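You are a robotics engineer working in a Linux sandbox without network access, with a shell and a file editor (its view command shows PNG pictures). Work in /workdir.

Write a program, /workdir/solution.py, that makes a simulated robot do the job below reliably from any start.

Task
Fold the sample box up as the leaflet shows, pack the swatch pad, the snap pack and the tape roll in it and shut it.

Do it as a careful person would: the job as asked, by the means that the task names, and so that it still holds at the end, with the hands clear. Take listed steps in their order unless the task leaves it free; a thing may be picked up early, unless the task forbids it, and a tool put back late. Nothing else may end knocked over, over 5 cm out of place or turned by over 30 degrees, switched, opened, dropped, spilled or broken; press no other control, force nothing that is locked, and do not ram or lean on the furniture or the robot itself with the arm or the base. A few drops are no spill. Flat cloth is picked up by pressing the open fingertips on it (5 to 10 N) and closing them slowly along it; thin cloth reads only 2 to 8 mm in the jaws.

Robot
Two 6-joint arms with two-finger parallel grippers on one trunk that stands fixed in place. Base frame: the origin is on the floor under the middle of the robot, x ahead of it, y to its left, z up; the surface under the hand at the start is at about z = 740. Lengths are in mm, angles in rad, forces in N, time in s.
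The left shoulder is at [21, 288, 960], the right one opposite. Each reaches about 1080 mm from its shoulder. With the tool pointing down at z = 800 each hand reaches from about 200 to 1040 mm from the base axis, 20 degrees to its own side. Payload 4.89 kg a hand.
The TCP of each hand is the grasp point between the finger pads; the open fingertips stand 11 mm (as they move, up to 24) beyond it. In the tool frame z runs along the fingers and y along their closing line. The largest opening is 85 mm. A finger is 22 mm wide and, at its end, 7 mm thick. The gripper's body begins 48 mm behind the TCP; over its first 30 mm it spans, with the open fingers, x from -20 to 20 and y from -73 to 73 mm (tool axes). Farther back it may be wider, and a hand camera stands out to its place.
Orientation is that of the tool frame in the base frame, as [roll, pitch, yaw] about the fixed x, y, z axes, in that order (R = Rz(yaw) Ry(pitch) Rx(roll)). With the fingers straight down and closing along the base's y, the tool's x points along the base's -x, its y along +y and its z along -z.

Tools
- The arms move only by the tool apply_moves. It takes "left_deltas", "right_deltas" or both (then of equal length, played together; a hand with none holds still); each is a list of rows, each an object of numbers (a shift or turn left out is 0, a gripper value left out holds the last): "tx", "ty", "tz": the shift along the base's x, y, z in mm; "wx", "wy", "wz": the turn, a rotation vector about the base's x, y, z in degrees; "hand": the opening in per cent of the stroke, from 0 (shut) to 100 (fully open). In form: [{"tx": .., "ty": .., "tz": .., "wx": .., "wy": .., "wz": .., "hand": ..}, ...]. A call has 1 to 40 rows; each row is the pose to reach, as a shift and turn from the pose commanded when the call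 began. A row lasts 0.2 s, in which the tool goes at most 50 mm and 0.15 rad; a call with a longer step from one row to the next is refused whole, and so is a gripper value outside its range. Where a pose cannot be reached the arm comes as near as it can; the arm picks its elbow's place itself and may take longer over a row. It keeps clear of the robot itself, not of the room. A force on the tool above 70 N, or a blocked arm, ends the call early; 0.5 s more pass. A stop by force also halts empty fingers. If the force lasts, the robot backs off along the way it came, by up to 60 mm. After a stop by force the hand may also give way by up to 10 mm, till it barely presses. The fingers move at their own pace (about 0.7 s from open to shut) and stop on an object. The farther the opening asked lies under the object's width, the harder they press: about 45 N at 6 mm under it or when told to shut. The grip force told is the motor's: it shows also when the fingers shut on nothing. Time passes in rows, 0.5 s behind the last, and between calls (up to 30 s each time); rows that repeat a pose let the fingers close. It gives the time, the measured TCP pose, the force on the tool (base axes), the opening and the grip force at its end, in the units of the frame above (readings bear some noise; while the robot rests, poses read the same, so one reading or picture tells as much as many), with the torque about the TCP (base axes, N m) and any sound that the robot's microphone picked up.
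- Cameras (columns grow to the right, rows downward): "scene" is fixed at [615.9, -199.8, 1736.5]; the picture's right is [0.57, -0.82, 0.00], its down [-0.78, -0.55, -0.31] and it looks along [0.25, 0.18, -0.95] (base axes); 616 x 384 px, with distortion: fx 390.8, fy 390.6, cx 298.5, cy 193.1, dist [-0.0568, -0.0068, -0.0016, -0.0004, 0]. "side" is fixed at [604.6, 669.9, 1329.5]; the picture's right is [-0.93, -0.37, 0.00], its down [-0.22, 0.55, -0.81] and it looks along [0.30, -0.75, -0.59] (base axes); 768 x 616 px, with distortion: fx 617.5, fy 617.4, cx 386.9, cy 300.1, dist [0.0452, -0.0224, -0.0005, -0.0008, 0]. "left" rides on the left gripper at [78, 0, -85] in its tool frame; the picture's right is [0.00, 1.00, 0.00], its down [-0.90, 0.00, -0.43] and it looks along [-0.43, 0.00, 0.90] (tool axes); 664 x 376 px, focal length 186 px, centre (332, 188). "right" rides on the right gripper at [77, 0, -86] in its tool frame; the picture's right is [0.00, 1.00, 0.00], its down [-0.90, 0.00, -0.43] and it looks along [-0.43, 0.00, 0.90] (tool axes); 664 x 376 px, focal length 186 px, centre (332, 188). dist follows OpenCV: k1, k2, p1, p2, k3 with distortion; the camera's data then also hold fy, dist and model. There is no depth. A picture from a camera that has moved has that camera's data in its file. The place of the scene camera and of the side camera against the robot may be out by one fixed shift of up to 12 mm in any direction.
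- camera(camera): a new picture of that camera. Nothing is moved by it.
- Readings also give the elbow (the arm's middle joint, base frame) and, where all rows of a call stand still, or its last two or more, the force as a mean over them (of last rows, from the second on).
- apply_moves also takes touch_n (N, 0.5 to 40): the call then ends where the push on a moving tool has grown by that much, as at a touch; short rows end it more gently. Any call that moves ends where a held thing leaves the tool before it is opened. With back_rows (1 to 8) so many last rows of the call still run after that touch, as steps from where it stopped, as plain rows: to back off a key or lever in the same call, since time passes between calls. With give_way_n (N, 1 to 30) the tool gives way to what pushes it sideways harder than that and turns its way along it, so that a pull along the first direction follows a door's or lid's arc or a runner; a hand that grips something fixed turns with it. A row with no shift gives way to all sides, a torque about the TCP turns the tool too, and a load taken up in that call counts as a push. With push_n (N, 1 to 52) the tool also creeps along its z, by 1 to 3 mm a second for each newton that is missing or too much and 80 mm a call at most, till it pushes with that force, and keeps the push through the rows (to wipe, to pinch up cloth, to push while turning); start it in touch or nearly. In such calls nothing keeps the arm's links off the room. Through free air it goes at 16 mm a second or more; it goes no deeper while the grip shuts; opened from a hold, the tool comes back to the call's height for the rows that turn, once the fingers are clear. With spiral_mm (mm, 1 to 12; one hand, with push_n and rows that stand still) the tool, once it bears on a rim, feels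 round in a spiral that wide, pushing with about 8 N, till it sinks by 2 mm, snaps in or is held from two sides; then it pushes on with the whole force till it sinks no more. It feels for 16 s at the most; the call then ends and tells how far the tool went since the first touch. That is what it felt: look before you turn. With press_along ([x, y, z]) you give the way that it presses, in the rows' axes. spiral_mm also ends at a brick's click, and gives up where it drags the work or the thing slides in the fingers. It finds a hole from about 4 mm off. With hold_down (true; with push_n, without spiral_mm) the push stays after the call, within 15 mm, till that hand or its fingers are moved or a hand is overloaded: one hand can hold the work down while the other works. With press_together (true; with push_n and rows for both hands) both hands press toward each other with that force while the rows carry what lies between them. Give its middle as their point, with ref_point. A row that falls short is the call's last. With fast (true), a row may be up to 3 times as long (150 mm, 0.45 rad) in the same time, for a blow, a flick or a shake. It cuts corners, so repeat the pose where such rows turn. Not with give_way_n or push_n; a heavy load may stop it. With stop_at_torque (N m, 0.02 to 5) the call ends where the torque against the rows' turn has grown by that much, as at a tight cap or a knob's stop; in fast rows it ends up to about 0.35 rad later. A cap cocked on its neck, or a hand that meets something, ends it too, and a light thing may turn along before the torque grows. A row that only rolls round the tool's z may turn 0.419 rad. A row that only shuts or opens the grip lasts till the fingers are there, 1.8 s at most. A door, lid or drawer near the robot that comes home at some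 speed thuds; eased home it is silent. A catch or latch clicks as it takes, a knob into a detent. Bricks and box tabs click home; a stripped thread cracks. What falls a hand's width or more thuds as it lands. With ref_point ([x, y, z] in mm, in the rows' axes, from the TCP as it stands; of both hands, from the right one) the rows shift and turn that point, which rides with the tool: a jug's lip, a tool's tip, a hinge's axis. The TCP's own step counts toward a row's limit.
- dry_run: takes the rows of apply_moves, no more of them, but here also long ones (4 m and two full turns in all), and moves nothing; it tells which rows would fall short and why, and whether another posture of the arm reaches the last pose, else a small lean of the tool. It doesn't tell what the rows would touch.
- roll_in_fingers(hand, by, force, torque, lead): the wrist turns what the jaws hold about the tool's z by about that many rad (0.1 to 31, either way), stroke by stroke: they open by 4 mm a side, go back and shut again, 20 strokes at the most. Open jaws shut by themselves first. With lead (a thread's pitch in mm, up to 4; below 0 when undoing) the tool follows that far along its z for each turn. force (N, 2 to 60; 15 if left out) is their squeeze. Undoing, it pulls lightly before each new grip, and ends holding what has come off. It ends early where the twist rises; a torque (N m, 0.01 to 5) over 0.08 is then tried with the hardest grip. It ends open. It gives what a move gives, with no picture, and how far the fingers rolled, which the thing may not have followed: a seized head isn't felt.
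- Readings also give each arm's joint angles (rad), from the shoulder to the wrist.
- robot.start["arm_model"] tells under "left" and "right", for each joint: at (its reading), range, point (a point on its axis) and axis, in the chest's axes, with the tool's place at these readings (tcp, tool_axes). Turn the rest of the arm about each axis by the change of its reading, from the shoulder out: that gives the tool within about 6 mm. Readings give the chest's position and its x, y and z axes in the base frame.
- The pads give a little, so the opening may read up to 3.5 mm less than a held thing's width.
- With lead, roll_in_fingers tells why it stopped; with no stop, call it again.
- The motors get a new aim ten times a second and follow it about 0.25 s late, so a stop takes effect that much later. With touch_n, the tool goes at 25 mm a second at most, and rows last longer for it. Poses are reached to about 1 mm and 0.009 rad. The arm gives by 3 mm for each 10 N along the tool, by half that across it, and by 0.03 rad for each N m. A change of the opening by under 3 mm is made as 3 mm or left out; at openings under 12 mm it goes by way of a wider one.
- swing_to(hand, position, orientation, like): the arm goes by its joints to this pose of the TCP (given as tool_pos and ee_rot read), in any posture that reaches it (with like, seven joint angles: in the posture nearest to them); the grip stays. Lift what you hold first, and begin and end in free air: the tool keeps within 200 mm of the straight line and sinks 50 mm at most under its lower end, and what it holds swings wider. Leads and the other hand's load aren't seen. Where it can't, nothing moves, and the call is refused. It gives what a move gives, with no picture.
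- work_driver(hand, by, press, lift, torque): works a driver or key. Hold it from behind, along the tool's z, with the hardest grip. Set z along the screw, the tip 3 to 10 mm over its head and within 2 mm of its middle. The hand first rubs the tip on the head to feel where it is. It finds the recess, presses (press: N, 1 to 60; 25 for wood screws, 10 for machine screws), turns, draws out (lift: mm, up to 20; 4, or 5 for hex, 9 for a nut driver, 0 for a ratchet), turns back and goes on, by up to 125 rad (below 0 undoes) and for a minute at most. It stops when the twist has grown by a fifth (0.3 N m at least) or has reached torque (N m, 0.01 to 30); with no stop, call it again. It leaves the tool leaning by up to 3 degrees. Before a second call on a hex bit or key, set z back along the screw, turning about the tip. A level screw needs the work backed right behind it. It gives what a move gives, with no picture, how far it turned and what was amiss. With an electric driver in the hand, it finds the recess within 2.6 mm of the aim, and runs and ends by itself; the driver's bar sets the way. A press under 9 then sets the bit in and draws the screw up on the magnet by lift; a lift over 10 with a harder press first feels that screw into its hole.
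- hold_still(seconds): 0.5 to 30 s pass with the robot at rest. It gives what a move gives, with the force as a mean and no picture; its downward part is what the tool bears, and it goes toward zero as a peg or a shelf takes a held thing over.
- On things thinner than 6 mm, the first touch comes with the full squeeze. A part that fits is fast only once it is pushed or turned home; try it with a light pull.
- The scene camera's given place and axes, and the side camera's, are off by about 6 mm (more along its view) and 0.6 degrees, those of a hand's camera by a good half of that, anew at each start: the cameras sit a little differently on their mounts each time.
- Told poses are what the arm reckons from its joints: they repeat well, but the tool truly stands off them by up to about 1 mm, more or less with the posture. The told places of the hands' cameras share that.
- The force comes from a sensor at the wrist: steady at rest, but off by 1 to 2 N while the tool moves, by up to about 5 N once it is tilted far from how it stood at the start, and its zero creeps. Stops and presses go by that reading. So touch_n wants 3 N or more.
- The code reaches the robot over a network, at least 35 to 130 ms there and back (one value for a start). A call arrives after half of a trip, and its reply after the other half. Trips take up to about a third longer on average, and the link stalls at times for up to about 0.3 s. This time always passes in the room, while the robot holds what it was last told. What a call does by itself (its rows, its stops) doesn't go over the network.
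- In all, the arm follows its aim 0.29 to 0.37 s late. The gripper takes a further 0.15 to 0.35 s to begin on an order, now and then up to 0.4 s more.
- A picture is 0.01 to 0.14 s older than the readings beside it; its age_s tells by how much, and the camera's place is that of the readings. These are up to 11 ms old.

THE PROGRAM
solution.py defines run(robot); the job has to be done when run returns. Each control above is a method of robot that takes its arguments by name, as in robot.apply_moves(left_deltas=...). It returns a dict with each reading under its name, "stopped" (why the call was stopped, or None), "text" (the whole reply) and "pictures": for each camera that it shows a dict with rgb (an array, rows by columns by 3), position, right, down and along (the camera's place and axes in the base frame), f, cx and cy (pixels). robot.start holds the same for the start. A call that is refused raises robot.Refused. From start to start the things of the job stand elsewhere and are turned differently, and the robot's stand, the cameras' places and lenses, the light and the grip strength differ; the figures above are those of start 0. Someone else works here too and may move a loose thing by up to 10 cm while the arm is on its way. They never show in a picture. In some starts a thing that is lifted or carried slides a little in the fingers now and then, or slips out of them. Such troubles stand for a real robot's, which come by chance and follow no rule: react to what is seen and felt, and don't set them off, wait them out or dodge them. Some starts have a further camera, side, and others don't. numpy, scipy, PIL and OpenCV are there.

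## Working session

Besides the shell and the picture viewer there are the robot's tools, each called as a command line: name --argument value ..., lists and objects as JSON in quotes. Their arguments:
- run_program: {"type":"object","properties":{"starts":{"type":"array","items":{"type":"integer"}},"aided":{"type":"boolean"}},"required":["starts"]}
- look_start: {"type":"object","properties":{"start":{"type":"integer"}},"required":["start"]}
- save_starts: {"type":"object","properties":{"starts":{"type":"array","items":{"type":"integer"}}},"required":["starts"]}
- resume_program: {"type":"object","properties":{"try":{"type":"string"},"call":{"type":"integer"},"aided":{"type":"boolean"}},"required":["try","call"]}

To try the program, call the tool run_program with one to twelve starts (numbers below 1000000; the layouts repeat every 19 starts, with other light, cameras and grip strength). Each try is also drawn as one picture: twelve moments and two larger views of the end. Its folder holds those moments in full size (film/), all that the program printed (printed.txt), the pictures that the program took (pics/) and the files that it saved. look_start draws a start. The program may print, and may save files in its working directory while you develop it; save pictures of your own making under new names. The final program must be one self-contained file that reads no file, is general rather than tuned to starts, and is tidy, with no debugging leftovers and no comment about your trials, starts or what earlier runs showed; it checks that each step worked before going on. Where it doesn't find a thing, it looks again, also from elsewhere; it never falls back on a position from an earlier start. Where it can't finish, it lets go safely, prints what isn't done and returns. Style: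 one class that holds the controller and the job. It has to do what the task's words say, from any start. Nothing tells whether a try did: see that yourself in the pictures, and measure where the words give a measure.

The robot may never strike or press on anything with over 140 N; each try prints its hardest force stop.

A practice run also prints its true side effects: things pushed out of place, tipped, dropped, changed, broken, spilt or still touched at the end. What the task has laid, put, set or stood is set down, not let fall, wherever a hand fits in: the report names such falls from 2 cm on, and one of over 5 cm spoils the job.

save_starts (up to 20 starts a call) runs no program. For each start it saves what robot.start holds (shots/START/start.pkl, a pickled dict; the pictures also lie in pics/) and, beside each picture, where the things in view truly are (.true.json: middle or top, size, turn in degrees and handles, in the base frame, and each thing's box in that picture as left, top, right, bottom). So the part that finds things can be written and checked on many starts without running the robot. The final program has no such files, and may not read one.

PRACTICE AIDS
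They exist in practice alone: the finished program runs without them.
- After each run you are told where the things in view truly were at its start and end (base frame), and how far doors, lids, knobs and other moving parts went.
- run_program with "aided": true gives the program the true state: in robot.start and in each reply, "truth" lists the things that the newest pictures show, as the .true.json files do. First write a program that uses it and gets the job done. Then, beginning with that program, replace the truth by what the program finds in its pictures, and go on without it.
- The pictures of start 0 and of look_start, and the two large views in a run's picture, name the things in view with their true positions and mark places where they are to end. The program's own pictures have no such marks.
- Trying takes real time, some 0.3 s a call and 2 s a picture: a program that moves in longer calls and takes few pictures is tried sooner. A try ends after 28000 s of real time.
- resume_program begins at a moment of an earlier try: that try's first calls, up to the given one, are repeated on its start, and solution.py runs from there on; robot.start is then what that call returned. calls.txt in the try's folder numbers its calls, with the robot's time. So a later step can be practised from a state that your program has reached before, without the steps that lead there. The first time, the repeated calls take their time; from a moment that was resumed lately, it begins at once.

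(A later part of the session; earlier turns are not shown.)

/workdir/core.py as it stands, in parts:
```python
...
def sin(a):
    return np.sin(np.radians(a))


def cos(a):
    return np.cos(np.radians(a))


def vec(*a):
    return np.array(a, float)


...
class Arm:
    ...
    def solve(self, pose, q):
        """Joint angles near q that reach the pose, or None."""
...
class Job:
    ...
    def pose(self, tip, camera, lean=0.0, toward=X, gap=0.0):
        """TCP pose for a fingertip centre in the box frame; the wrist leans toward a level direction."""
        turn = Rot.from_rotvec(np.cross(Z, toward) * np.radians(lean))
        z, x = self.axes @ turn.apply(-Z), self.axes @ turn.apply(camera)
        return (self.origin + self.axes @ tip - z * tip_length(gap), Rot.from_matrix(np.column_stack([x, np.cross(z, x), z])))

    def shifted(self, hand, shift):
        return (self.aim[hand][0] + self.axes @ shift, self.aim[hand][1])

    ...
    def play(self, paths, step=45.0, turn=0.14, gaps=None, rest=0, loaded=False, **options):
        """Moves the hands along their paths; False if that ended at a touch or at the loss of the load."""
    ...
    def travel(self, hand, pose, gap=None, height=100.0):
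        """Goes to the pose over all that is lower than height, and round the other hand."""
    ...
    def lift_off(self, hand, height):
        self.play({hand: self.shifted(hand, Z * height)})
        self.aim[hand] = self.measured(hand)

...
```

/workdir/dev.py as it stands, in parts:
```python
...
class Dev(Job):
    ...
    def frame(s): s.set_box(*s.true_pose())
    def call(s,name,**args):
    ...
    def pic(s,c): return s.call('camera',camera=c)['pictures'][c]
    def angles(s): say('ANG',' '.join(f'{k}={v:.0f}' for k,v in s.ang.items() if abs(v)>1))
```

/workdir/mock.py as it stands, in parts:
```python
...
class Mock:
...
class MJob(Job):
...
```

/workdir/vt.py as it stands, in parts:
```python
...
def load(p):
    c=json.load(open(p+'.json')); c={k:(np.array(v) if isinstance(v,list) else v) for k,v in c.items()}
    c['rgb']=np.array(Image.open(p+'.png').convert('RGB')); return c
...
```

run_program --starts '[5]' --aided true

```text
start 5: the program ran to its end; ended at 554 s after 237 calls; force stops 0; side effects: none; picture: runs/041_start5/film.png
truly, at the start (base frame, mm): sample box middle [711.0, -153.0, 741.0], turned 1.0 degrees; swatch pad middle [892.0, 331.0, 749.0], turned 13.0 degrees; sample box inside top [710.0, -151.0, 743.0], turned 1.0 degrees; snap pack middle [946.0, -335.0, 749.0], turned -39.0 degrees; tape roll middle [912.0, -209.0, 750.0], turned 45.0 degrees; sample box inner wall middle [713.0, -317.0, 741.0], turned to -0.0 degrees (shut 90.0, open 0.0); sample box left front ear middle [600.0, -262.0, 741.0], turned to -0.0 degrees (shut 90.0, open 0.0); sample box wall top middle [712.0, -289.0, 741.0], turned to -0.0 degrees (shut 90.0, open 0.0); sample box front wall middle [712.0, -260.0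, 741.0], turned to -0.0 degrees (shut 90.0, open 0.0); sample box lid flap middle [706.0, 154.0, 741.0], turned to 0.0 degrees (shut 90.0, open 0.0); sample box lid middle [707.0, 57.0, 741.0], turned to 0.0 degrees (shut 90.0, open 0.0); sample box left lid wing middle [606.0, 58.0, 741.0], turned to 0.0 degrees (shut 90.0, open 0.0); sample box left side middle [598.0, -154.0, 741.0], turned to 0.0 degrees (shut 90.0, open 0.0); sample box right front ear middle [824.0, -258.0, 741.0], turned to -0.0 degrees (shut 90.0, open 0.0); sample box right lid wing middle [809.0, 61.0, 741.0], turned to 0.0 degrees (shut 90.0, open 0.0); sample box back wall middle [709.0, -45.0, 741.0], turned to -0.0 degrees (shut 90.0, open 0.0)
truly, at the end (base frame, mm): sample box middle [643.0, -90.0, 742.0], turned -2.0 degrees; swatch pad middle [892.0, 331.0, 749.0], turned 13.0 degrees; sample box inside top [643.0, -88.0, 743.0], turned -2.0 degrees; snap pack middle [946.0, -335.0, 749.0], turned -39.0 degrees; tape roll middle [912.0, -209.0, 750.0], turned 45.0 degrees; sample box lid middle [650.0, 119.0, 741.0], turned to 0.0 degrees (shut 90.0, open 0.0); sample box left lid wing middle [568.0, 126.0, 761.0], turned to 89.5 degrees (shut 90.0, open 0.0); sample box right lid wing middle [733.0, 120.0, 761.0], turned to 89.9 degrees (shut 90.0, open 0.0); sample box lid flap middle [653.0, 208.0, 759.0], turned to 53.8 degrees (shut 90.0, open 0.0); sample box back wall middle [647.0, 18.0, 742.0], turned to -0.0 degrees (shut 90.0, open 0.0); sample box right back ear middle [704.0, -17.0, 767.0], turned to 97.3 degrees (shut 90.0, open 0.0); sample box left back ear middle [587.0, -13.0, 767.0], turned to 98.1 degrees (shut 90.0, open 0.0); sample box left side middle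 [556.0, -87.0, 767.0], turned to 89.4 degrees (shut 90.0, open 0.0); sample box right side middle [730.0, -93.0, 767.0], turned to 89.3 degrees (shut 90.0, open 0.0); sample box inner wall middle [641.0, -164.0, 767.0], turned to 88.3 degrees (shut 90.0, open 0.0); sample box wall top middle [641.0, -168.0, 792.0], turned to 90.9 degrees (shut 90.0, open 0.0)
truly, parts that move: sample box inner wall turns from 90 (shut) to 0 (open) degrees: -0 at the start, -0 to 108.8 on the way, 88.3 at the end; sample box left front ear turns from 90 (shut) to 0 (open) degrees: -0 at the start, -8.6 to 144.3 on the way, 89.6 at the end; sample box wall top turns from 90 (shut) to 0 (open) degrees: -0 at the start, -0 to 107.5 on the way, 90.9 at the end; sample box front wall turns from 90 (shut) to 0 (open) degrees: -0 at the start, -0 to 90.7 on the way, 89.4 at the end; sample box lid flap turns from 90 (shut) to 0 (open) degrees: 0 at the start, 0 to 106.7 on the way, 53.8 at the end; sample box lid turns from 90 (shut) to 0 (open) degrees: 0 at the start, 0 to 0.1 on the way, 0 at the end; sample box left lid wing turns from 90 (shut) to 0 (open) degrees: 0 at the start, 0 to 150.1 on the way, 89.5 at the end; sample box left side turns from 90 (shut) to 0 (open) degrees: 0 at the start, 0 to 138.5 on the way, 89.4 at the end
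```

```bash
cd /workdir && ./L | sed 's/ [lr]\[[^]]*\]F\[[^]]*\]//'
```

```text
/workdir/runs/041_start5
(np.float64(645.6189948318553), np.float64(-88.5883627519652), np.float64(-1.6688932098443812))
ANG IW=4 WT=54 FW=35 Lfe=86 Rfe=85 Ls=82 Rs=82
143 R[1 -67 32]F[-1 -1 0]g31 IW=32 STOP stopped in row 4 (right hand): the held thing left the tool; the commanded pose is now the measured one
150 R[-1 -78 54]F[0 1 0] WT=81 IW=98 STOP touch [heard: click, click]
ANG IW=90 WT=89 FW=90 Lfe=90 Rfe=90 Ls=89 Rs=89
151
ANG IW=89 WT=90 FW=90 Lfe=90 Rfe=90 Ls=89 Rs=89 Rbe=98
ANG IW=88 WT=91 FW=90 Lfe=90 Rfe=90 Ls=89 Rs=89 Lbe=98 Rbe=97
169
217
ANG IW=88 WT=91 FW=89 Lfe=90 Rfe=90 Ls=89 Flap=54 Rs=89 Lw=90 Rw=90 Lbe=98 Rbe=97
```

```bash
cd /workdir && sed -n 3,12p runs/041_start5/full.txt; ./FL 17 26; ./FL 175 186; ./FL 198 210
```

```text
3 L[10 106 61]F[-1 -1 0]
4 L[11 107 15]F[-1 0 1]
5 R[10 -107 61]F[0 0 0]
6 R[10 -107 15]F[0 0 0]
7 L[11 107 6]F[0 -1 1] STOP touch
8 R[10 -107 5]F[0 0 1] STOP touch
9 L[11 107 6]F[-1 0 6] R[10 -107 5]F[-2 0 9]
10 L[-58 180 6]F[1 -3 7] R[-68 -34 5]F[2 -3 7] box(-63,64,-2.4)
11 L[-58 180 63]F[-1 0 0] R[-70 -33 63]F[0 -1 0] box(-64,65,-2.6)
12 R[-1 -98 121]F[0 0 0]
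17 L[45 -9 9]F[-1 2 1] STOP touch
18 L[45 -9 9]F[-9 5 34]
19 L[45 -9 9]F[-1 1 34]
20 R[-183 -8 100]F[0 0 0]
21 R[-183 -7 7]F[0 0 0]
22 R[-156 -8 7]F[0 0 0]
23 R[-156 -7 -3]F[0 0 1]
24 R[-149 -8 -3]F[-2 0 1] STOP touch
25 R[-149 -8 -3]F[0 0 0] STOP touch
26 R[-127 -8 35]F[-7 -1 3] Ls=55
175 R[-45 214 8]F[-6 -1 34]
176 L[168 223 100]F[-1 0 0]
177 L[168 223 7]F[-1 0 1]
178 L[141 223 6]F[0 0 0]
179 L[142 224 0]F[-1 -1 2] STOP touch
180 L[136 224 1]F[2 0 0] STOP touch
181 L[136 224 1]F[3 -1 1] STOP touch
182 L[116 224 29]F[-1 -1 0] clear=15
183 L[144 224 5]F[-1 0 1]
184 L[144 224 0]F[1 -1 2] STOP touch
185 L[136 224 2]F[1 0 1] Rw=2 STOP touch
186 L[136 224 0]F[2 0 0] Rw=1 STOP touch
198 R[45 214 105]F[0 -1 0]
199 R[45 214 17]F[0 0 0]
200 R[45 214 9]F[0 -1 1] STOP touch
201 R[45 214 9]F[-8 -4 33]
202 R[45 214 9]F[0 -1 35]
203 L[-168 224 99]F[0 -1 0]
204 L[-169 224 5]F[-1 -1 0]
205 L[-142 224 5]F[-2 -1 0]
206 L[-141 224 -5]F[0 -1 1]
207 L[-136 224 -5]F[-3 -1 0] STOP touch
208 L[-136 224 -5]F[-4 -1 0] STOP touch
209 L[-118 224 25]F[-8 0 3] Lw=54
210 L[-154 224 25]F[-1 -1 0] Lw=24
```

```bash
cd /workdir && cat > solution.py <<'E'
import sys; sys.path.insert(0,'/workdir')
from dev import *
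def run(robot):
    d=Dev(robot); d.frame(); F,B=d.front,d.back
    d.quiet=True
    d.travel(F,d.pose(vec(0,-95,14),Y,40,-Y) if 0 else d.pose(vec(0,-93,22),-X,40,-Y),gap=0)
    d.play({F:d.pose(vec(0,-89,22),-X,40,-Y)},step=3)
    lean=50
    def at(y,z): return d.pose(vec(0,y+7*cos(lean),z-7*sin(lean)),-X,lean,Y)
    d.travel(B,at(335,19),gap=0)
    d.quiet=False
    d.play({B:at(302,19)},step=10)
    for aa in ((6,10,15,20),(30,40,50),(60,70,80),(88,),(93,)):
        d.play({B:[at(81.5+r*cos(a)+1.5*sin(a),1.5+r*sin(a)) for a in aa for r in [np.interp(a,[5,20,60],[220,195,130])]]},step=10)
    d.call('hold_still',seconds=10)
    d.play({B:[at(81.5+130*cos(a),1.5+130*sin(a)) for a in (80,65,50,35,25)]},step=15)
    d.pic('scene'); d.angles()
E
```

```text
(no output)
```

resume_program --try "041_start5" --call 237 --aided true

```text
start 5: the program ran to its end; ended at 590 s after 15 calls; force stops 0; side effects: none; picture: runs/042_start5/film.png
truly, at the start (base frame, mm): sample box middle [711.0, -153.0, 741.0], turned 1.0 degrees; swatch pad middle [892.0, 331.0, 749.0], turned 13.0 degrees; sample box inside top [710.0, -151.0, 743.0], turned 1.0 degrees; snap pack middle [946.0, -335.0, 749.0], turned -39.0 degrees; tape roll middle [912.0, -209.0, 750.0], turned 45.0 degrees; sample box inner wall middle [713.0, -317.0, 741.0], turned to -0.0 degrees (shut 90.0, open 0.0); sample box left front ear middle [600.0, -262.0, 741.0], turned to -0.0 degrees (shut 90.0, open 0.0); sample box wall top middle [712.0, -289.0, 741.0], turned to -0.0 degrees (shut 90.0, open 0.0); sample box front wall middle [712.0, -260.0, 741.0], turned to -0.0 degrees (shut 90.0, open 0.0); sample box lid flap middle [706.0, 154.0, 741.0], turned to 0.0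 degrees (shut 90.0, open 0.0); sample box lid middle [707.0, 57.0, 741.0], turned to 0.0 degrees (shut 90.0, open 0.0); sample box left lid wing middle [606.0, 58.0, 741.0], turned to 0.0 degrees (shut 90.0, open 0.0); sample box left side middle [598.0, -154.0, 741.0], turned to 0.0 degrees (shut 90.0, open 0.0); sample box right front ear middle [824.0, -258.0, 741.0], turned to -0.0 degrees (shut 90.0, open 0.0); sample box right lid wing middle [809.0, 61.0, 741.0], turned to 0.0 degrees (shut 90.0, open 0.0); sample box back wall middle [709.0, -45.0, 741.0], turned to -0.0 degrees (shut 90.0, open 0.0)
truly, at the end (base frame, mm): sample box middle [643.0, -91.0, 742.0], turned -2.0 degrees; swatch pad middle [892.0, 331.0, 749.0], turned 13.0 degrees; sample box inside top [643.0, -90.0, 743.0], turned -2.0 degrees; snap pack middle [946.0, -335.0, 749.0], turned -39.0 degrees; tape roll middle [912.0, -209.0, 750.0], turned 45.0 degrees; sample box front wall middle [640.0, -173.0, 767.0], turned to 89.4 degrees (shut 90.0, open 0.0); sample box wall top middle [640.0, -170.0, 792.0], turned to 90.8 degrees (shut 90.0, open 0.0); sample box inner wall middle [640.0, -166.0, 767.0], turned to 88.4 degrees (shut 90.0, open 0.0); sample box right front ear middle [698.0, -172.0, 767.0], turned to 89.6 degrees (shut 90.0, open 0.0); sample box left front ear middle [583.0, -168.0, 767.0], turned to 89.6 degrees (shut 90.0, open 0.0); sample box lid middle [650.0, 118.0, 741.0], turned to 0.3 degrees (shut 90.0, open 0.0); sample box lid flap middle [654.0, 206.0, 759.0], turned to 57.1 degrees (shut 90.0, open 0.0); sample box left lid wing middle [568.0, 124.0, 761.0], turned to 89.5 degrees (shut 90.0, open 0.0); sample box right lid wing middle [733.0, 118.0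, 761.0], turned to 89.9 degrees (shut 90.0, open 0.0); sample box back wall middle [647.0, 16.0, 742.0], turned to -0.3 degrees (shut 90.0, open 0.0); sample box right side middle [730.0, -94.0, 767.0], turned to 89.3 degrees (shut 90.0, open 0.0)
truly, parts that move: sample box inner wall turns from 90 (shut) to 0 (open) degrees: -0 at the start, -0 to 108.8 on the way, 88.4 at the end; sample box left front ear turns from 90 (shut) to 0 (open) degrees: -0 at the start, -8.6 to 144.3 on the way, 89.6 at the end; sample box wall top turns from 90 (shut) to 0 (open) degrees: -0 at the start, -0 to 107.5 on the way, 90.8 at the end; sample box front wall turns from 90 (shut) to 0 (open) degrees: -0 at the start, -0 to 90.7 on the way, 89.4 at the end; sample box lid flap turns from 90 (shut) to 0 (open) degrees: 0 at the start, 0 to 106.7 on the way, 57.1 at the end; sample box lid turns from 90 (shut) to 0 (open) degrees: 0 at the start, 0 to 9 on the way, 0.3 at the end; sample box left lid wing turns from 90 (shut) to 0 (open) degrees: 0 at the start, 0 to 150.1 on the way, 89.5 at the end; sample box left side turns from 90 (shut) to 0 (open) degrees: 0 at the start, 0 to 138.5 on the way, 89.4 at the end
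```

```bash
cd /workdir && ./L
```

```text
/workdir/runs/042_start5
7 L[-1 307 15]F[-1 2 1] box(-0,-2,-0.2)
8 L[-1 271 64]F[-1 5 1] box(0,-3,-0.2) Flap=100 Lid=9
9 L[-1 182 109]F[-1 2 0] Lid=0 Flap=57
10 L[-1 110 125]F[-1 2 0] box(-0,-2,-0.2)
11 L[-1 93 127]F[-1 2 0] box(-0,-2,-0.2)
12 L[0 81 126]F[-1 2 1] box(-0,-2,-0.2)
13 hold box(-0,-2,-0.2)
14 L[-1 204 52]F[-1 1 1] box(-0,-2,-0.2)
15 camescene box(-0,-2,-0.2)
ANG Lw=90 Rw=90 Flap=57 Rbe=97 Lbe=98 Ls=89 Rs=89 WT=91 IW=88 FW=89 Rfe=90 Lfe=90
```

```bash
cd /workdir && sed -i 's/\[5,20,60\],\[220,195,130\]/[5,20,45,70],[219,216,205,140]/' solution.py
```

```text
(no output)
```

resume_program --try "041_start5" --call 237 --aided true

```text
start 5: the program ran to its end; ended at 591 s after 15 calls; force stops 0; side effects: trim box flap is still touched; picture: runs/043_start5/film.png
truly, at the start (base frame, mm): sample box middle [711.0, -153.0, 741.0], turned 1.0 degrees; swatch pad middle [892.0, 331.0, 749.0], turned 13.0 degrees; sample box inside top [710.0, -151.0, 743.0], turned 1.0 degrees; snap pack middle [946.0, -335.0, 749.0], turned -39.0 degrees; tape roll middle [912.0, -209.0, 750.0], turned 45.0 degrees; sample box inner wall middle [713.0, -317.0, 741.0], turned to -0.0 degrees (shut 90.0, open 0.0); sample box left front ear middle [600.0, -262.0, 741.0], turned to -0.0 degrees (shut 90.0, open 0.0); sample box wall top middle [712.0, -289.0, 741.0], turned to -0.0 degrees (shut 90.0, open 0.0); sample box front wall middle [712.0, -260.0, 741.0], turned to -0.0 degrees (shut 90.0, open 0.0); sample box lid flap middle [706.0, 154.0, 741.0], turned to 0.0 degrees (shut 90.0, open 0.0); sample box lid middle [707.0, 57.0, 741.0], turned to 0.0 degrees (shut 90.0, open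 0.0); sample box left lid wing middle [606.0, 58.0, 741.0], turned to 0.0 degrees (shut 90.0, open 0.0); sample box left side middle [598.0, -154.0, 741.0], turned to 0.0 degrees (shut 90.0, open 0.0); sample box right front ear middle [824.0, -258.0, 741.0], turned to -0.0 degrees (shut 90.0, open 0.0); sample box right lid wing middle [809.0, 61.0, 741.0], turned to 0.0 degrees (shut 90.0, open 0.0); sample box back wall middle [709.0, -45.0, 741.0], turned to -0.0 degrees (shut 90.0, open 0.0)
truly, at the end (base frame, mm): sample box middle [643.0, -91.0, 745.0], turned -2.0 degrees; swatch pad middle [892.0, 331.0, 749.0], turned 13.0 degrees; sample box inside top [643.0, -89.0, 747.0], turned -2.0 degrees; snap pack middle [946.0, -335.0, 749.0], turned -39.0 degrees; tape roll middle [912.0, -209.0, 750.0], turned 45.0 degrees; sample box front wall middle [640.0, -172.0, 772.0], turned to 89.4 degrees (shut 90.0, open 0.0); sample box wall top middle [640.0, -169.0, 797.0], turned to 90.9 degrees (shut 90.0, open 0.0); sample box lid middle [651.0, 117.0, 752.0], turned to 10.7 degrees (shut 90.0, open 0.0); sample box lid flap middle [654.0, 204.0, 781.0], turned to 51.8 degrees (shut 90.0, open 0.0); sample box left lid wing middle [569.0, 121.0, 772.0], turned to 89.5 degrees (shut 90.0, open 0.0); sample box right lid wing middle [733.0, 115.0, 772.0], turned to 89.9 degrees (shut 90.0, open 0.0); sample box back wall middle [647.0, 16.0, 743.0], turned to -2.0 degrees (shut 90.0, open 0.0); sample box right side middle [730.0, -94.0, 771.0], turned to 89.3 degrees (shut 90.0, open 0.0); sample box left side middle [556.0, -87.0, 771.0], turned to 89.4 degrees (shut 90.0, open 0.0); sample box left back ear middle [587.0, -14.0, 770.0], turned to 98.0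 degrees (shut 90.0, open 0.0); sample box right back ear middle [704.0, -18.0, 770.0], turned to 97.3 degrees (shut 90.0, open 0.0)
truly, parts that move: sample box inner wall turns from 90 (shut) to 0 (open) degrees: -0 at the start, -0 to -0 on the way, -0 at the end; sample box left front ear turns from 90 (shut) to 0 (open) degrees: -0 at the start, -0 to -0 on the way, -0 at the end; sample box wall top turns from 90 (shut) to 0 (open) degrees: -0 at the start, -0 to 90.9 on the way, 90.9 at the end; sample box front wall turns from 90 (shut) to 0 (open) degrees: -0 at the start, -0 to 89.4 on the way, 89.4 at the end; sample box lid flap turns from 90 (shut) to 0 (open) degrees: 0 at the start, 0 to 81.4 on the way, 51.8 at the end; sample box lid turns from 90 (shut) to 0 (open) degrees: 0 at the start, 0 to 44.1 on the way, 10.7 at the end; sample box left lid wing turns from 90 (shut) to 0 (open) degrees: 0 at the start, 0 to 89.5 on the way, 89.5 at the end; sample box left side turns from 90 (shut) to 0 (open) degrees: 0 at the start, 0 to 89.4 on the way, 89.4 at the end
```

```bash
cd /workdir && ./L
```

```text
/workdir/runs/043_start5
7 L[-1 307 15]F[-1 3 1] box(0,-2,0.0)
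8 L[-1 290 71]F[-2 3 0] tilt2 Flap=65 Lid=6 BW=6
9 L[-1 212 145]F[-1 4 2] box(-0,-2,-0.1) Flap=81 Lid=44 BW=8
10 L[-1 112 135]F[0 2 0] Lid=21 BW=-1 Flap=58
11 L[-1 93 137]F[-1 3 0]
12 L[0 80 136]F[-1 2 0]
13 hold
14 L[-1 204 52]F[-1 2 1] tilt1 Lid=11 Flap=52
15 camescene tilt1 FW=89
ANG Lid=11 Lw=90 Rw=90 Flap=52 BW=-2 Rbe=97 Lbe=98 Ls=89 Rs=89 WT=91 FW=89
```

```bash
cd /workdir && cat >> core.py <<'E'

    def hold_wall(self):
        """Pins the box down by the top of its front wall."""
        def at(z):
            return self.pose(vec(0, -82 + 11 * cos(28), z + 11 * sin(28)), -Y, 28, -Y)
        self.travel(self.front, at(62), gap=0)
        self.play({self.front: at(42)}, step=2, touch_n=5)
        self.play({self.front: [self.aim[self.front]] * 4}, push_n=28, hold_down=True, press_along=[0, 0, -1])

    def raise_back(self):
        """Takes the lid by a wing and swings it up about the back wall's crease."""
        hand = self.back
        def at(a, away=0):
            tip = vec(-82, 81.5, 1.5) + Rot.from_rotvec(X * np.radians(a)).apply(vec(0, 118 + away * sin(52), 16 + away * cos(52)))
            return self.pose(tip, -Y, 52 - a, Y)
        self.travel(hand, at(0), gap=30)
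        self.play({}, gaps={hand: 0}, rest=2)
        self.play({hand: [at(a) for a in np.linspace(0, 90, 19)]}, step=15)
        self.call('hold_still', seconds=10)
        self.play({hand: [at(a) for a in np.linspace(90, 45, 10)]}, step=15)
        self.play({}, gaps={hand: 30}, rest=2)
        self.play({hand: at(45, 110)}, step=20)
E
cat > solution.py <<'E'
import sys; sys.path.insert(0,'/workdir')
from dev import *
def run(robot):
    d=Dev(robot); d.frame(); F,B=d.front,d.back
    d.hold_wall(); d.frame(); d.raise_back(); d.angles()
    d.frame()
    def at(y,z,lean,g): return d.pose(vec(0,y-g/2*cos(lean),z+g/2*sin(lean)),-X,lean,Y,g)
    d.pic('scene'); d.pic(F)
E
```

```text
(no output)
```

resume_program --try "041_start5" --call 237 --aided true

```text
start 5: the program ran to its end; ended at 594 s after 15 calls; force stops 0; side effects: trim box front is still touched; trim box roll is still touched; picture: runs/044_start5/film.png
truly, at the start (base frame, mm): sample box middle [711.0, -153.0, 741.0], turned 1.0 degrees; swatch pad middle [892.0, 331.0, 749.0], turned 13.0 degrees; sample box inside top [710.0, -151.0, 743.0], turned 1.0 degrees; snap pack middle [946.0, -335.0, 749.0], turned -39.0 degrees; tape roll middle [912.0, -209.0, 750.0], turned 45.0 degrees; sample box inner wall middle [713.0, -317.0, 741.0], turned to -0.0 degrees (shut 90.0, open 0.0); sample box left front ear middle [600.0, -262.0, 741.0], turned to -0.0 degrees (shut 90.0, open 0.0); sample box wall top middle [712.0, -289.0, 741.0], turned to -0.0 degrees (shut 90.0, open 0.0); sample box front wall middle [712.0, -260.0, 741.0], turned to -0.0 degrees (shut 90.0, open 0.0); sample box lid flap middle [706.0, 154.0, 741.0], turned to 0.0 degrees (shut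 90.0, open 0.0); sample box lid middle [707.0, 57.0, 741.0], turned to 0.0 degrees (shut 90.0, open 0.0); sample box left lid wing middle [606.0, 58.0, 741.0], turned to 0.0 degrees (shut 90.0, open 0.0); sample box left side middle [598.0, -154.0, 741.0], turned to 0.0 degrees (shut 90.0, open 0.0); sample box right front ear middle [824.0, -258.0, 741.0], turned to -0.0 degrees (shut 90.0, open 0.0); sample box right lid wing middle [809.0, 61.0, 741.0], turned to 0.0 degrees (shut 90.0, open 0.0); sample box back wall middle [709.0, -45.0, 741.0], turned to -0.0 degrees (shut 90.0, open 0.0)
truly, at the end (base frame, mm): sample box middle [644.0, -89.0, 742.0], turned -2.0 degrees; swatch pad middle [892.0, 331.0, 749.0], turned 13.0 degrees; sample box inside top [644.0, -88.0, 743.0], turned -2.0 degrees; snap pack middle [946.0, -335.0, 749.0], turned -39.0 degrees; tape roll middle [912.0, -209.0, 750.0], turned 45.0 degrees; sample box wall top middle [642.0, -168.0, 792.0], turned to 90.9 degrees (shut 90.0, open 0.0); sample box front wall middle [642.0, -171.0, 767.0], turned to 89.4 degrees (shut 90.0, open 0.0); sample box left lid wing middle [567.0, 81.0, 841.0], turned to 89.5 degrees (shut 90.0, open 0.0); sample box lid flap middle [650.0, 146.0, 895.0], turned to 53.8 degrees (shut 90.0, open 0.0); sample box right side middle [731.0, -92.0, 767.0], turned to 89.4 degrees (shut 90.0, open 0.0); sample box left side middle [557.0, -87.0, 767.0], turned to 89.4 degrees (shut 90.0, open 0.0); sample box lid middle [649.0, 89.0, 824.0], turned to 0.1 degrees (shut 90.0, open 0.0); sample box right back ear middle [705.0, -16.0, 767.0], turned to 97.3 degrees (shut 90.0, open 0.0); sample box left back ear middle [588.0, -14.0, 767.0], turned to 98.0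 degrees (shut 90.0, open 0.0); sample box back wall middle [647.0, 12.0, 758.0], turned to 40.4 degrees (shut 90.0, open 0.0); sample box right lid wing middle [731.0, 77.0, 841.0], turned to 89.9 degrees (shut 90.0, open 0.0)
truly, parts that move: sample box inner wall turns from 90 (shut) to 0 (open) degrees: -0 at the start, -0 to -0 on the way, -0 at the end; sample box left front ear turns from 90 (shut) to 0 (open) degrees: -0 at the start, -0 to -0 on the way, -0 at the end; sample box wall top turns from 90 (shut) to 0 (open) degrees: -0 at the start, -0 to 90.9 on the way, 90.9 at the end; sample box front wall turns from 90 (shut) to 0 (open) degrees: -0 at the start, -0 to 89.4 on the way, 89.4 at the end; sample box lid flap turns from 90 (shut) to 0 (open) degrees: 0 at the start, 0 to 53.8 on the way, 53.8 at the end; sample box lid turns from 90 (shut) to 0 (open) degrees: 0 at the start, 0 to 2.7 on the way, 0.1 at the end; sample box left lid wing turns from 90 (shut) to 0 (open) degrees: 0 at the start, 0 to 89.8 on the way, 89.5 at the end; sample box left side turns from 90 (shut) to 0 (open) degrees: 0 at the start, 0 to 89.4 on the way, 89.4 at the end
```

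```bash
cd /workdir && ./L
```

```text
/workdir/runs/044_start5
1 R[-1 215 105]F[0 -1 0] Lw=90 Rw=90 Flap=54 Rbe=97 Lbe=98 Ls=89 Rs=89 WT=91
2 R[0 -73 103]F[0 0 0]
3 R[0 -73 67]F[0 0 0]
4 R[0 -73 58]F[0 0 0] STOP touch
5 R[1 -73 57]F[-7 -2 28]
6 L[-82 199 110]F[-1 2 0]g30 r[1 -73 57]F[-6 -1 28]
7 L[-83 200 18]F[-1 2 1]g30 r[1 -73 57]F[-7 -2 28]
8 L[-83 199 18]F[-1 1 1]g3 r[1 -73 57]F[-6 -2 28]
9 L[-82 66 121]F[0 0 1]g3 r[1 -73 57]F[-3 -1 28] tilt1 Lid=3 BW=87 clear=7
10 hold r[2 -73 57]F[-2 -1 27] box(0,0,0.8) clear=7
11 L[-82 153 97]F[-2 -1 0]g3 r[2 -74 57]F[-2 -2 28] BW=44 clear=8
12 L[-82 154 97]F[-1 0 0]g30 r[2 -73 57]F[-1 -1 27] Lid=0 BW=40
13 L[-83 167 207]F[-1 0 0]g30 r[2 -73 57]F[-1 -1 28]
ANG Lw=90 Rw=90 Flap=54 BW=40 Rbe=97 Lbe=98 Ls=89 Rs=89 WT=91
14 camescene FW=89
15 cameright
```

```bash
cd /workdir && cat >> core.py <<'E'

    def shut(self):
        back, front = self.back, self.front
        def upper(y, z, lean, gap):
            return self.pose(vec(0, y + gap / 2 * cos(lean), z - gap / 2 * sin(lean)), -X, lean, Y, gap)
        def behind(a):
            radius = np.interp(a, [40, 90], [185, 125])
            return upper(84.5 + radius * cos(a), radius * sin(a) - 6, np.interp(a, [65, 90], [73, 66]), 0)
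        def astride(opening, radius=52):
            y, z = 81.5 - radius * cos(opening) + 1.5 * sin(opening), 52.6 + radius * sin(opening) + 1.5 * cos(opening)
            gap = np.hypot(83 - y, z - 30)
            self.play({back: upper(y, z, np.degrees(np.arctan2(z - 30, 83 - y)), gap)}, gaps={back: gap}, step=5, turn=0.06)
        def corner(y, z):
            return self.pose(vec(0, y - 11 * cos(15), z - 11 * sin(15)), -Y, 15, -Y)
        self.travel(back, upper(330, 85, 73, 0), gap=0, height=215)
        self.play({back: [behind(a) for a in np.linspace(29, 90, 12)]}, step=15)
        for opening in (60, 48, 36):
            astride(opening)
        self.lift_off(front, 15)
        self.play({front: [self.shifted(front, -40 * Y), corner(-112, 80)]}, step=15)
        astride(21)
        self.play({front: [corner(-112, 105), corner(-88, 100)]}, step=10)
        self.play({front: [corner(-61.5 - 33 * cos(a), 107.5 - 33 * sin(a)) for a in (30, 50, 70, 88)]}, step=5)
        self.play({front: corner(-66, 62)}, step=4)
        astride(12)
        self.play({front: [corner(-90, 64), corner(-90, 110), corner(-35, 110)]}, step=10)
        self.play({front: corner(-40, 52)}, step=4, touch_n=15)
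E
cat > solution.py <<'E'
import sys; sys.path.insert(0,'/workdir')
from dev import *
def run(robot):
    d=Dev(robot); d.frame(); F,B=d.front,d.back
    d.shut(); d.angles()
    d.call('hold_still',seconds=10)
    d.play({B:d.shifted(B,vec(0,60,60))})
    d.lift_off(F,60)
    d.call('hold_still',seconds=10)
    d.pic('scene'); d.pic(F); d.angles()
E
```

```text
(no output)
```

resume_program --try "044_start5" --call 250 --aided true

```text
start 5: the program ran to its end; ended at 656 s after 22 calls; force stops 0; side effects: none; picture: runs/045_start5/film.png
truly, at the start (base frame, mm): sample box middle [711.0, -153.0, 741.0], turned 1.0 degrees; swatch pad middle [892.0, 331.0, 749.0], turned 13.0 degrees; sample box inside top [710.0, -151.0, 743.0], turned 1.0 degrees; snap pack middle [946.0, -335.0, 749.0], turned -39.0 degrees; tape roll middle [912.0, -209.0, 750.0], turned 45.0 degrees; sample box inner wall middle [713.0, -317.0, 741.0], turned to -0.0 degrees (shut 90.0, open 0.0); sample box left front ear middle [600.0, -262.0, 741.0], turned to -0.0 degrees (shut 90.0, open 0.0); sample box wall top middle [712.0, -289.0, 741.0], turned to -0.0 degrees (shut 90.0, open 0.0); sample box front wall middle [712.0, -260.0, 741.0], turned to -0.0 degrees (shut 90.0, open 0.0); sample box lid flap middle [706.0, 154.0, 741.0], turned to 0.0 degrees (shut 90.0, open 0.0); sample box lid middle [707.0, 57.0, 741.0], turned to 0.0 degrees (shut 90.0, open 0.0); sample box left lid wing middle [606.0, 58.0, 741.0], turned to 0.0 degrees (shut 90.0, open 0.0); sample box left side middle [598.0, -154.0, 741.0], turned to 0.0 degrees (shut 90.0, open 0.0); sample box right front ear middle [824.0, -258.0, 741.0], turned to -0.0 degrees (shut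 90.0, open 0.0); sample box right lid wing middle [809.0, 61.0, 741.0], turned to 0.0 degrees (shut 90.0, open 0.0); sample box back wall middle [709.0, -45.0, 741.0], turned to -0.0 degrees (shut 90.0, open 0.0)
truly, at the end (base frame, mm): sample box middle [645.0, -91.0, 742.0], turned -1.0 degrees; swatch pad middle [892.0, 331.0, 749.0], turned 13.0 degrees; sample box inside top [645.0, -89.0, 743.0], turned -1.0 degrees; snap pack middle [946.0, -335.0, 749.0], turned -39.0 degrees; tape roll middle [912.0, -209.0, 750.0], turned 45.0 degrees; sample box wall top middle [643.0, -169.0, 792.0], turned to 90.8 degrees (shut 90.0, open 0.0); sample box lid middle [645.0, -84.0, 789.0], turned to 94.8 degrees (shut 90.0, open 0.0); sample box back wall middle [646.0, -8.0, 767.0], turned to 87.7 degrees (shut 90.0, open 0.0); sample box inner wall middle [643.0, -165.0, 767.0], turned to 88.4 degrees (shut 90.0, open 0.0); sample box front wall middle [643.0, -173.0, 767.0], turned to 89.4 degrees (shut 90.0, open 0.0); sample box lid flap middle [643.0, -161.0, 765.0], turned to 84.9 degrees (shut 90.0, open 0.0); sample box right back ear middle [704.0, -14.0, 767.0], turned to 89.6 degrees (shut 90.0, open 0.0); sample box left back ear middle [588.0, -11.0, 767.0], turned to 89.6 degrees (shut 90.0, open 0.0); sample box left lid wing middle [562.0, -84.0, 769.0], turned to 88.9 degrees (shut 90.0, open 0.0); sample box right lid wing middle [727.0, -88.0, 769.0], turned to 89.2 degrees (shut 90.0, open 0.0); sample box left side middle [558.0, -89.0, 767.0], turned to 89.7 degrees (shut 90.0, open 0.0)
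truly, parts that move: sample box inner wall turns from 90 (shut) to 0 (open) degrees: -0 at the start, -0 to 88.4 on the way, 88.4 at the end; sample box left front ear turns from 90 (shut) to 0 (open) degrees: -0 at the start, -0 to -0 on the way, -0 at the end; sample box wall top turns from 90 (shut) to 0 (open) degrees: -0 at the start, -0 to 90.9 on the way, 90.8 at the end; sample box front wall turns from 90 (shut) to 0 (open) degrees: -0 at the start, -0 to 89.4 on the way, 89.4 at the end; sample box lid flap turns from 90 (shut) to 0 (open) degrees: 0 at the start, 0 to 103.4 on the way, 84.9 at the end; sample box lid turns from 90 (shut) to 0 (open) degrees: 0 at the start, 0 to 94.8 on the way, 94.8 at the end; sample box left lid wing turns from 90 (shut) to 0 (open) degrees: 0 at the start, 0 to 89.8 on the way, 88.9 at the end; sample box left side turns from 90 (shut) to 0 (open) degrees: 0 at the start, 0 to 89.7 on the way, 89.7 at the end
```

```bash
cd /workdir && ./L
```

```text
/workdir/runs/045_start5
1 L[-83 168 215]F[-1 0 0]g30 r[1 -74 57]F[-1 -1 27] WT=91 Rs=89 Ls=89 Flap=54 Lw=90 Rbe=97 Lbe=98 BW=40 Rw=90
2 L[1 331 231]F[-1 2 0] r[1 -74 57]F[-1 -1 28]
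3 L[0 330 84]F[-1 3 0] r[1 -74 57]F[-1 -1 27]
4 L[1 85 119]F[-1 3 0] r[1 -74 57]F[-1 -1 27] Lid=5 BW=87
5 L[0 71 65]F[0 5 2]g74 r[1 -74 56]F[-1 -2 26] BW=91 Lid=27
6 L[0 67 61]F[-1 5 1]g71 r[1 -74 56]F[-3 -3 28] Lid=39
7 L[1 63 57]F[-2 5 2]g68 r[1 -74 56]F[-2 -2 27] Lid=51
8 l[1 63 57]F[-2 3 2]g69 R[-1 -73 59]F[0 0 0]
9 R[0 -123 77]F[0 0 0] box(0,-2,0.0)
10 L[1 59 51]F[-1 2 2]g66 box(-0,-6,-0.1) Lid=64
11 R[-1 -99 98]F[0 -1 0] box(-0,-6,-0.1) Flap=60
12 l[1 60 51]F[-1 4 0]g66 R[0 -74 73]F[0 -3 1] box(-0,2,0.2) Flap=103 BW=88 Lid=71
13 l[1 59 51]F[-2 4 1]g66 R[0 -77 60]F[0 -2 1] Flap=99 Lid=77
14 L[1 58 50]F[-2 4 5]g64 Flap=101 Rbe=95 Lbe=95
15 l[1 57 49]F[-1 2 4]g64 R[-1 -46 108]F[0 0 0] BW=87 Lid=79 Flap=93
16 R[0 -50 50]F[0 -1 2] Flap=85 Lid=95 Rbe=90 Lbe=90
ANG WT=91 Rs=90 Ls=90 Flap=85 Lw=89 Lid=95 Rbe=90 Lbe=90 BW=88 Rw=89
17 hold
18 L[0 117 107]F[-1 1 0]g63
19 R[0 -51 110]F[1 0 0]
20 hold
21 camescene
22 cameright IW=88 FW=89
ANG WT=91 Rs=90 Ls=90 Flap=85 Lw=89 Lid=95 Rbe=90 Lbe=90 BW=88 Rw=89 IW=88 FW=89
```

```bash
cd /workdir && python3 -c "
from PIL import Image
im=Image.open('runs/045_start5/film.png'); print(im.size); w,h=im.size
im.crop((0,int(h*0.55),w,h)).save('v/a.png')"
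```

```text
(1280, 1000)
```

View /workdir/v/a.png

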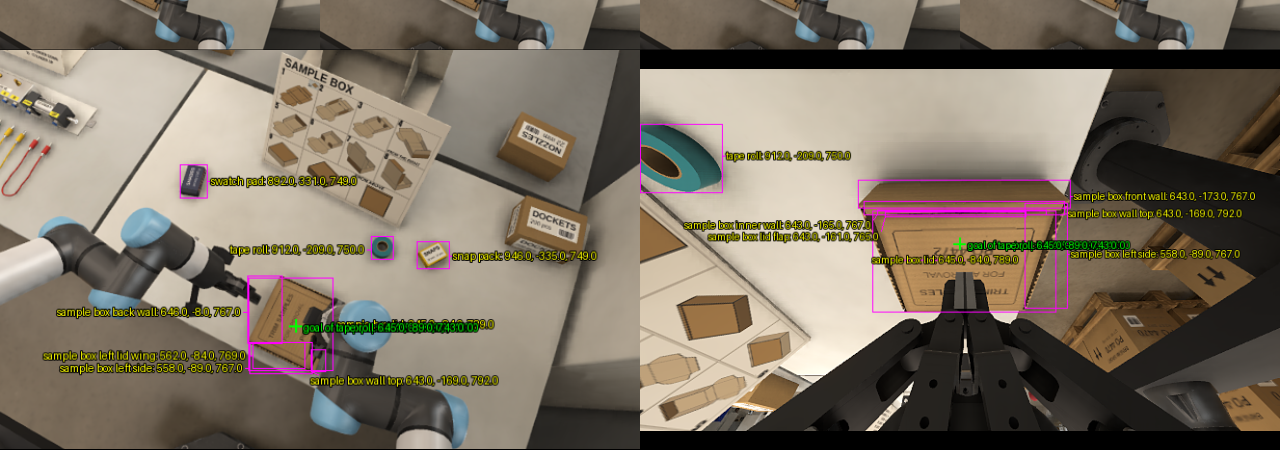

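```bash
cd /workdir && cat > t2.py <<'E'
from mock import *
import json
j=MJob(Mock(5))
for n in range(19):
    T={}
    import glob
    for f in glob.glob(f'shots/{n}/pics/*.true.json'):
        d=json.load(open(f)); d=d if isinstance(d,list) else d.get('things',d)
        for t in d: T[t['name']]=t
    b=T['sample box']; out=[f"{n} box {b['centre'][0]:.0f},{b['centre'][1]:.0f},{b['yaw']:.0f}"]
    for k in ('swatch pad','snap pack','tape roll'):
        if k not in T: out.append('?'); continue
        t=T[k]; c=np.array(t['centre']); h='left' if c[1]>0 else 'right'; A=j.arms[h]; best=None
        for lean in range(0,60,5):
            for yaw in ([t['yaw'],t['yaw']+180] if k!='tape roll' else range(0,360,30)):
                for s in (1,-1):
                    cam=vec(cos(yaw),sin(yaw),0)
                    if cam[0]>0.5 or best is not None: continue
                    turn=Rot.from_rotvec(np.cross(Z,cam)*np.radians(lean*s)); z,x=turn.apply(-Z),turn.apply(cam)
                    R=Rot.from_matrix(np.column_stack([x,np.cross(z,x),z]))
                    rows=j.rows({h:[(c+Z*40-z*20,R)]},45,.14)[h]; q=np.array(j.now[h+'_joint angles'])[A.used]
                    for r in rows:
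                        q=A.solve(r,q)
                        if q is None: break
                    else: best=lean
        out.append(f"{c[0]:.0f},{c[1]:.0f},{t['yaw']:.0f} {t['size'][0]:.0f}x{t['size'][1]:.0f}x{t['size'][2]:.0f} L{best}")
    print(' | '.join(out))
E
python3 t2.py; ls runs/045_start5/pics | head; cat runs/045_start5/printed.txt | head -3
```

```text
0 box 781,-58,18 | 1035,188,-120 84x48x19 LNone | 742,-346,-94 62x44x19 L0 | 896,-335,-147 54x51x20 L0
1 box 782,-64,14 | 881,343,95 84x48x19 L0 | 677,-364,-51 62x44x19 L0 | 927,-413,-93 54x51x20 L0
2 box 736,-119,5 | 898,325,-35 84x48x19 L0 | 958,-214,11 62x44x19 L5 | 991,-292,12 54x51x20 L5
3 box 764,-177,-20 | 808,290,-75 84x48x19 L0 | 819,-486,138 62x44x19 L0 | 1030,-275,110 54x51x20 L15
4 box 761,-212,1 | 812,264,-47 84x48x19 L0 | 665,-531,14 62x44x19 L0 | 929,-457,35 54x51x20 L0
5 box 711,-153,1 | 892,331,13 84x48x19 L0 | 946,-335,-39 62x44x19 L0 | 912,-209,45 54x51x20 L0
6 box 768,1,15 | 723,400,-155 84x48x19 L0 | 628,-248,-104 62x44x19 L0 | 970,-359,-141 54x51x20 L0
7 box 724,-302,-10 | 989,81,164 84x48x19 L20 | 579,-532,160 62x44x19 L0 | 749,-585,-145 54x51x20 L0
8 box 813,-160,43 | 897,142,29 84x48x19 L0 | 875,-561,-17 62x44x19 L0 | 877,-400,39 54x51x20 L0
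9 box 814,-17,155 | 862,277,-110 84x48x19 L0 | 707,-554,-120 62x44x19 L0 | 768,-432,-3 54x51x20 L0
10 box 738,-76,15 | 922,408,-11 84x48x19 L0 | 670,-388,-81 62x44x19 L0 | 818,-406,-149 54x51x20 L0
11 box 738,-85,29 | 812,284,72 84x48x19 L0 | 859,-314,109 62x44x19 L0 | 1003,-226,-132 54x51x20 L10
12 box 716,27,-152 | 936,82,-85 84x48x19 L10 | 594,-458,-66 62x44x19 L0 | 792,-394,-17 54x51x20 L0
13 box 754,22,12 | 685,431,-133 84x48x19 L0 | 670,-221,141 62x44x19 L0 | 747,-333,-158 54x51x20 L0
14 box 826,-42,20 | 859,363,142 84x48x19 L0 | 976,-257,11 62x44x19 L5 | 744,-305,43 54x51x20 L0
15 box 760,-44,3 | 839,406,-16 84x48x19 L0 | 686,-302,158 62x44x19 L0 | 827,-286,40 54x51x20 L0
16 box 748,-36,-1 | 681,345,-145 84x48x19 L0 | 937,-242,22 62x44x19 L0 | 957,-111,77 54x51x20 L10
17 box 800,-86,42 | 861,303,164 84x48x19 L0 | 975,-317,-129 62x44x19 L0 | 938,-415,-12 54x51x20 L0
18 box 738,-57,1 | 846,361,60 84x48x19 L0 | 933,-284,-60 62x44x19 L0 | 806,-370,26 54x51x20 L0
320_scene.json
320_scene.png
321_right.json
321_right.png
```

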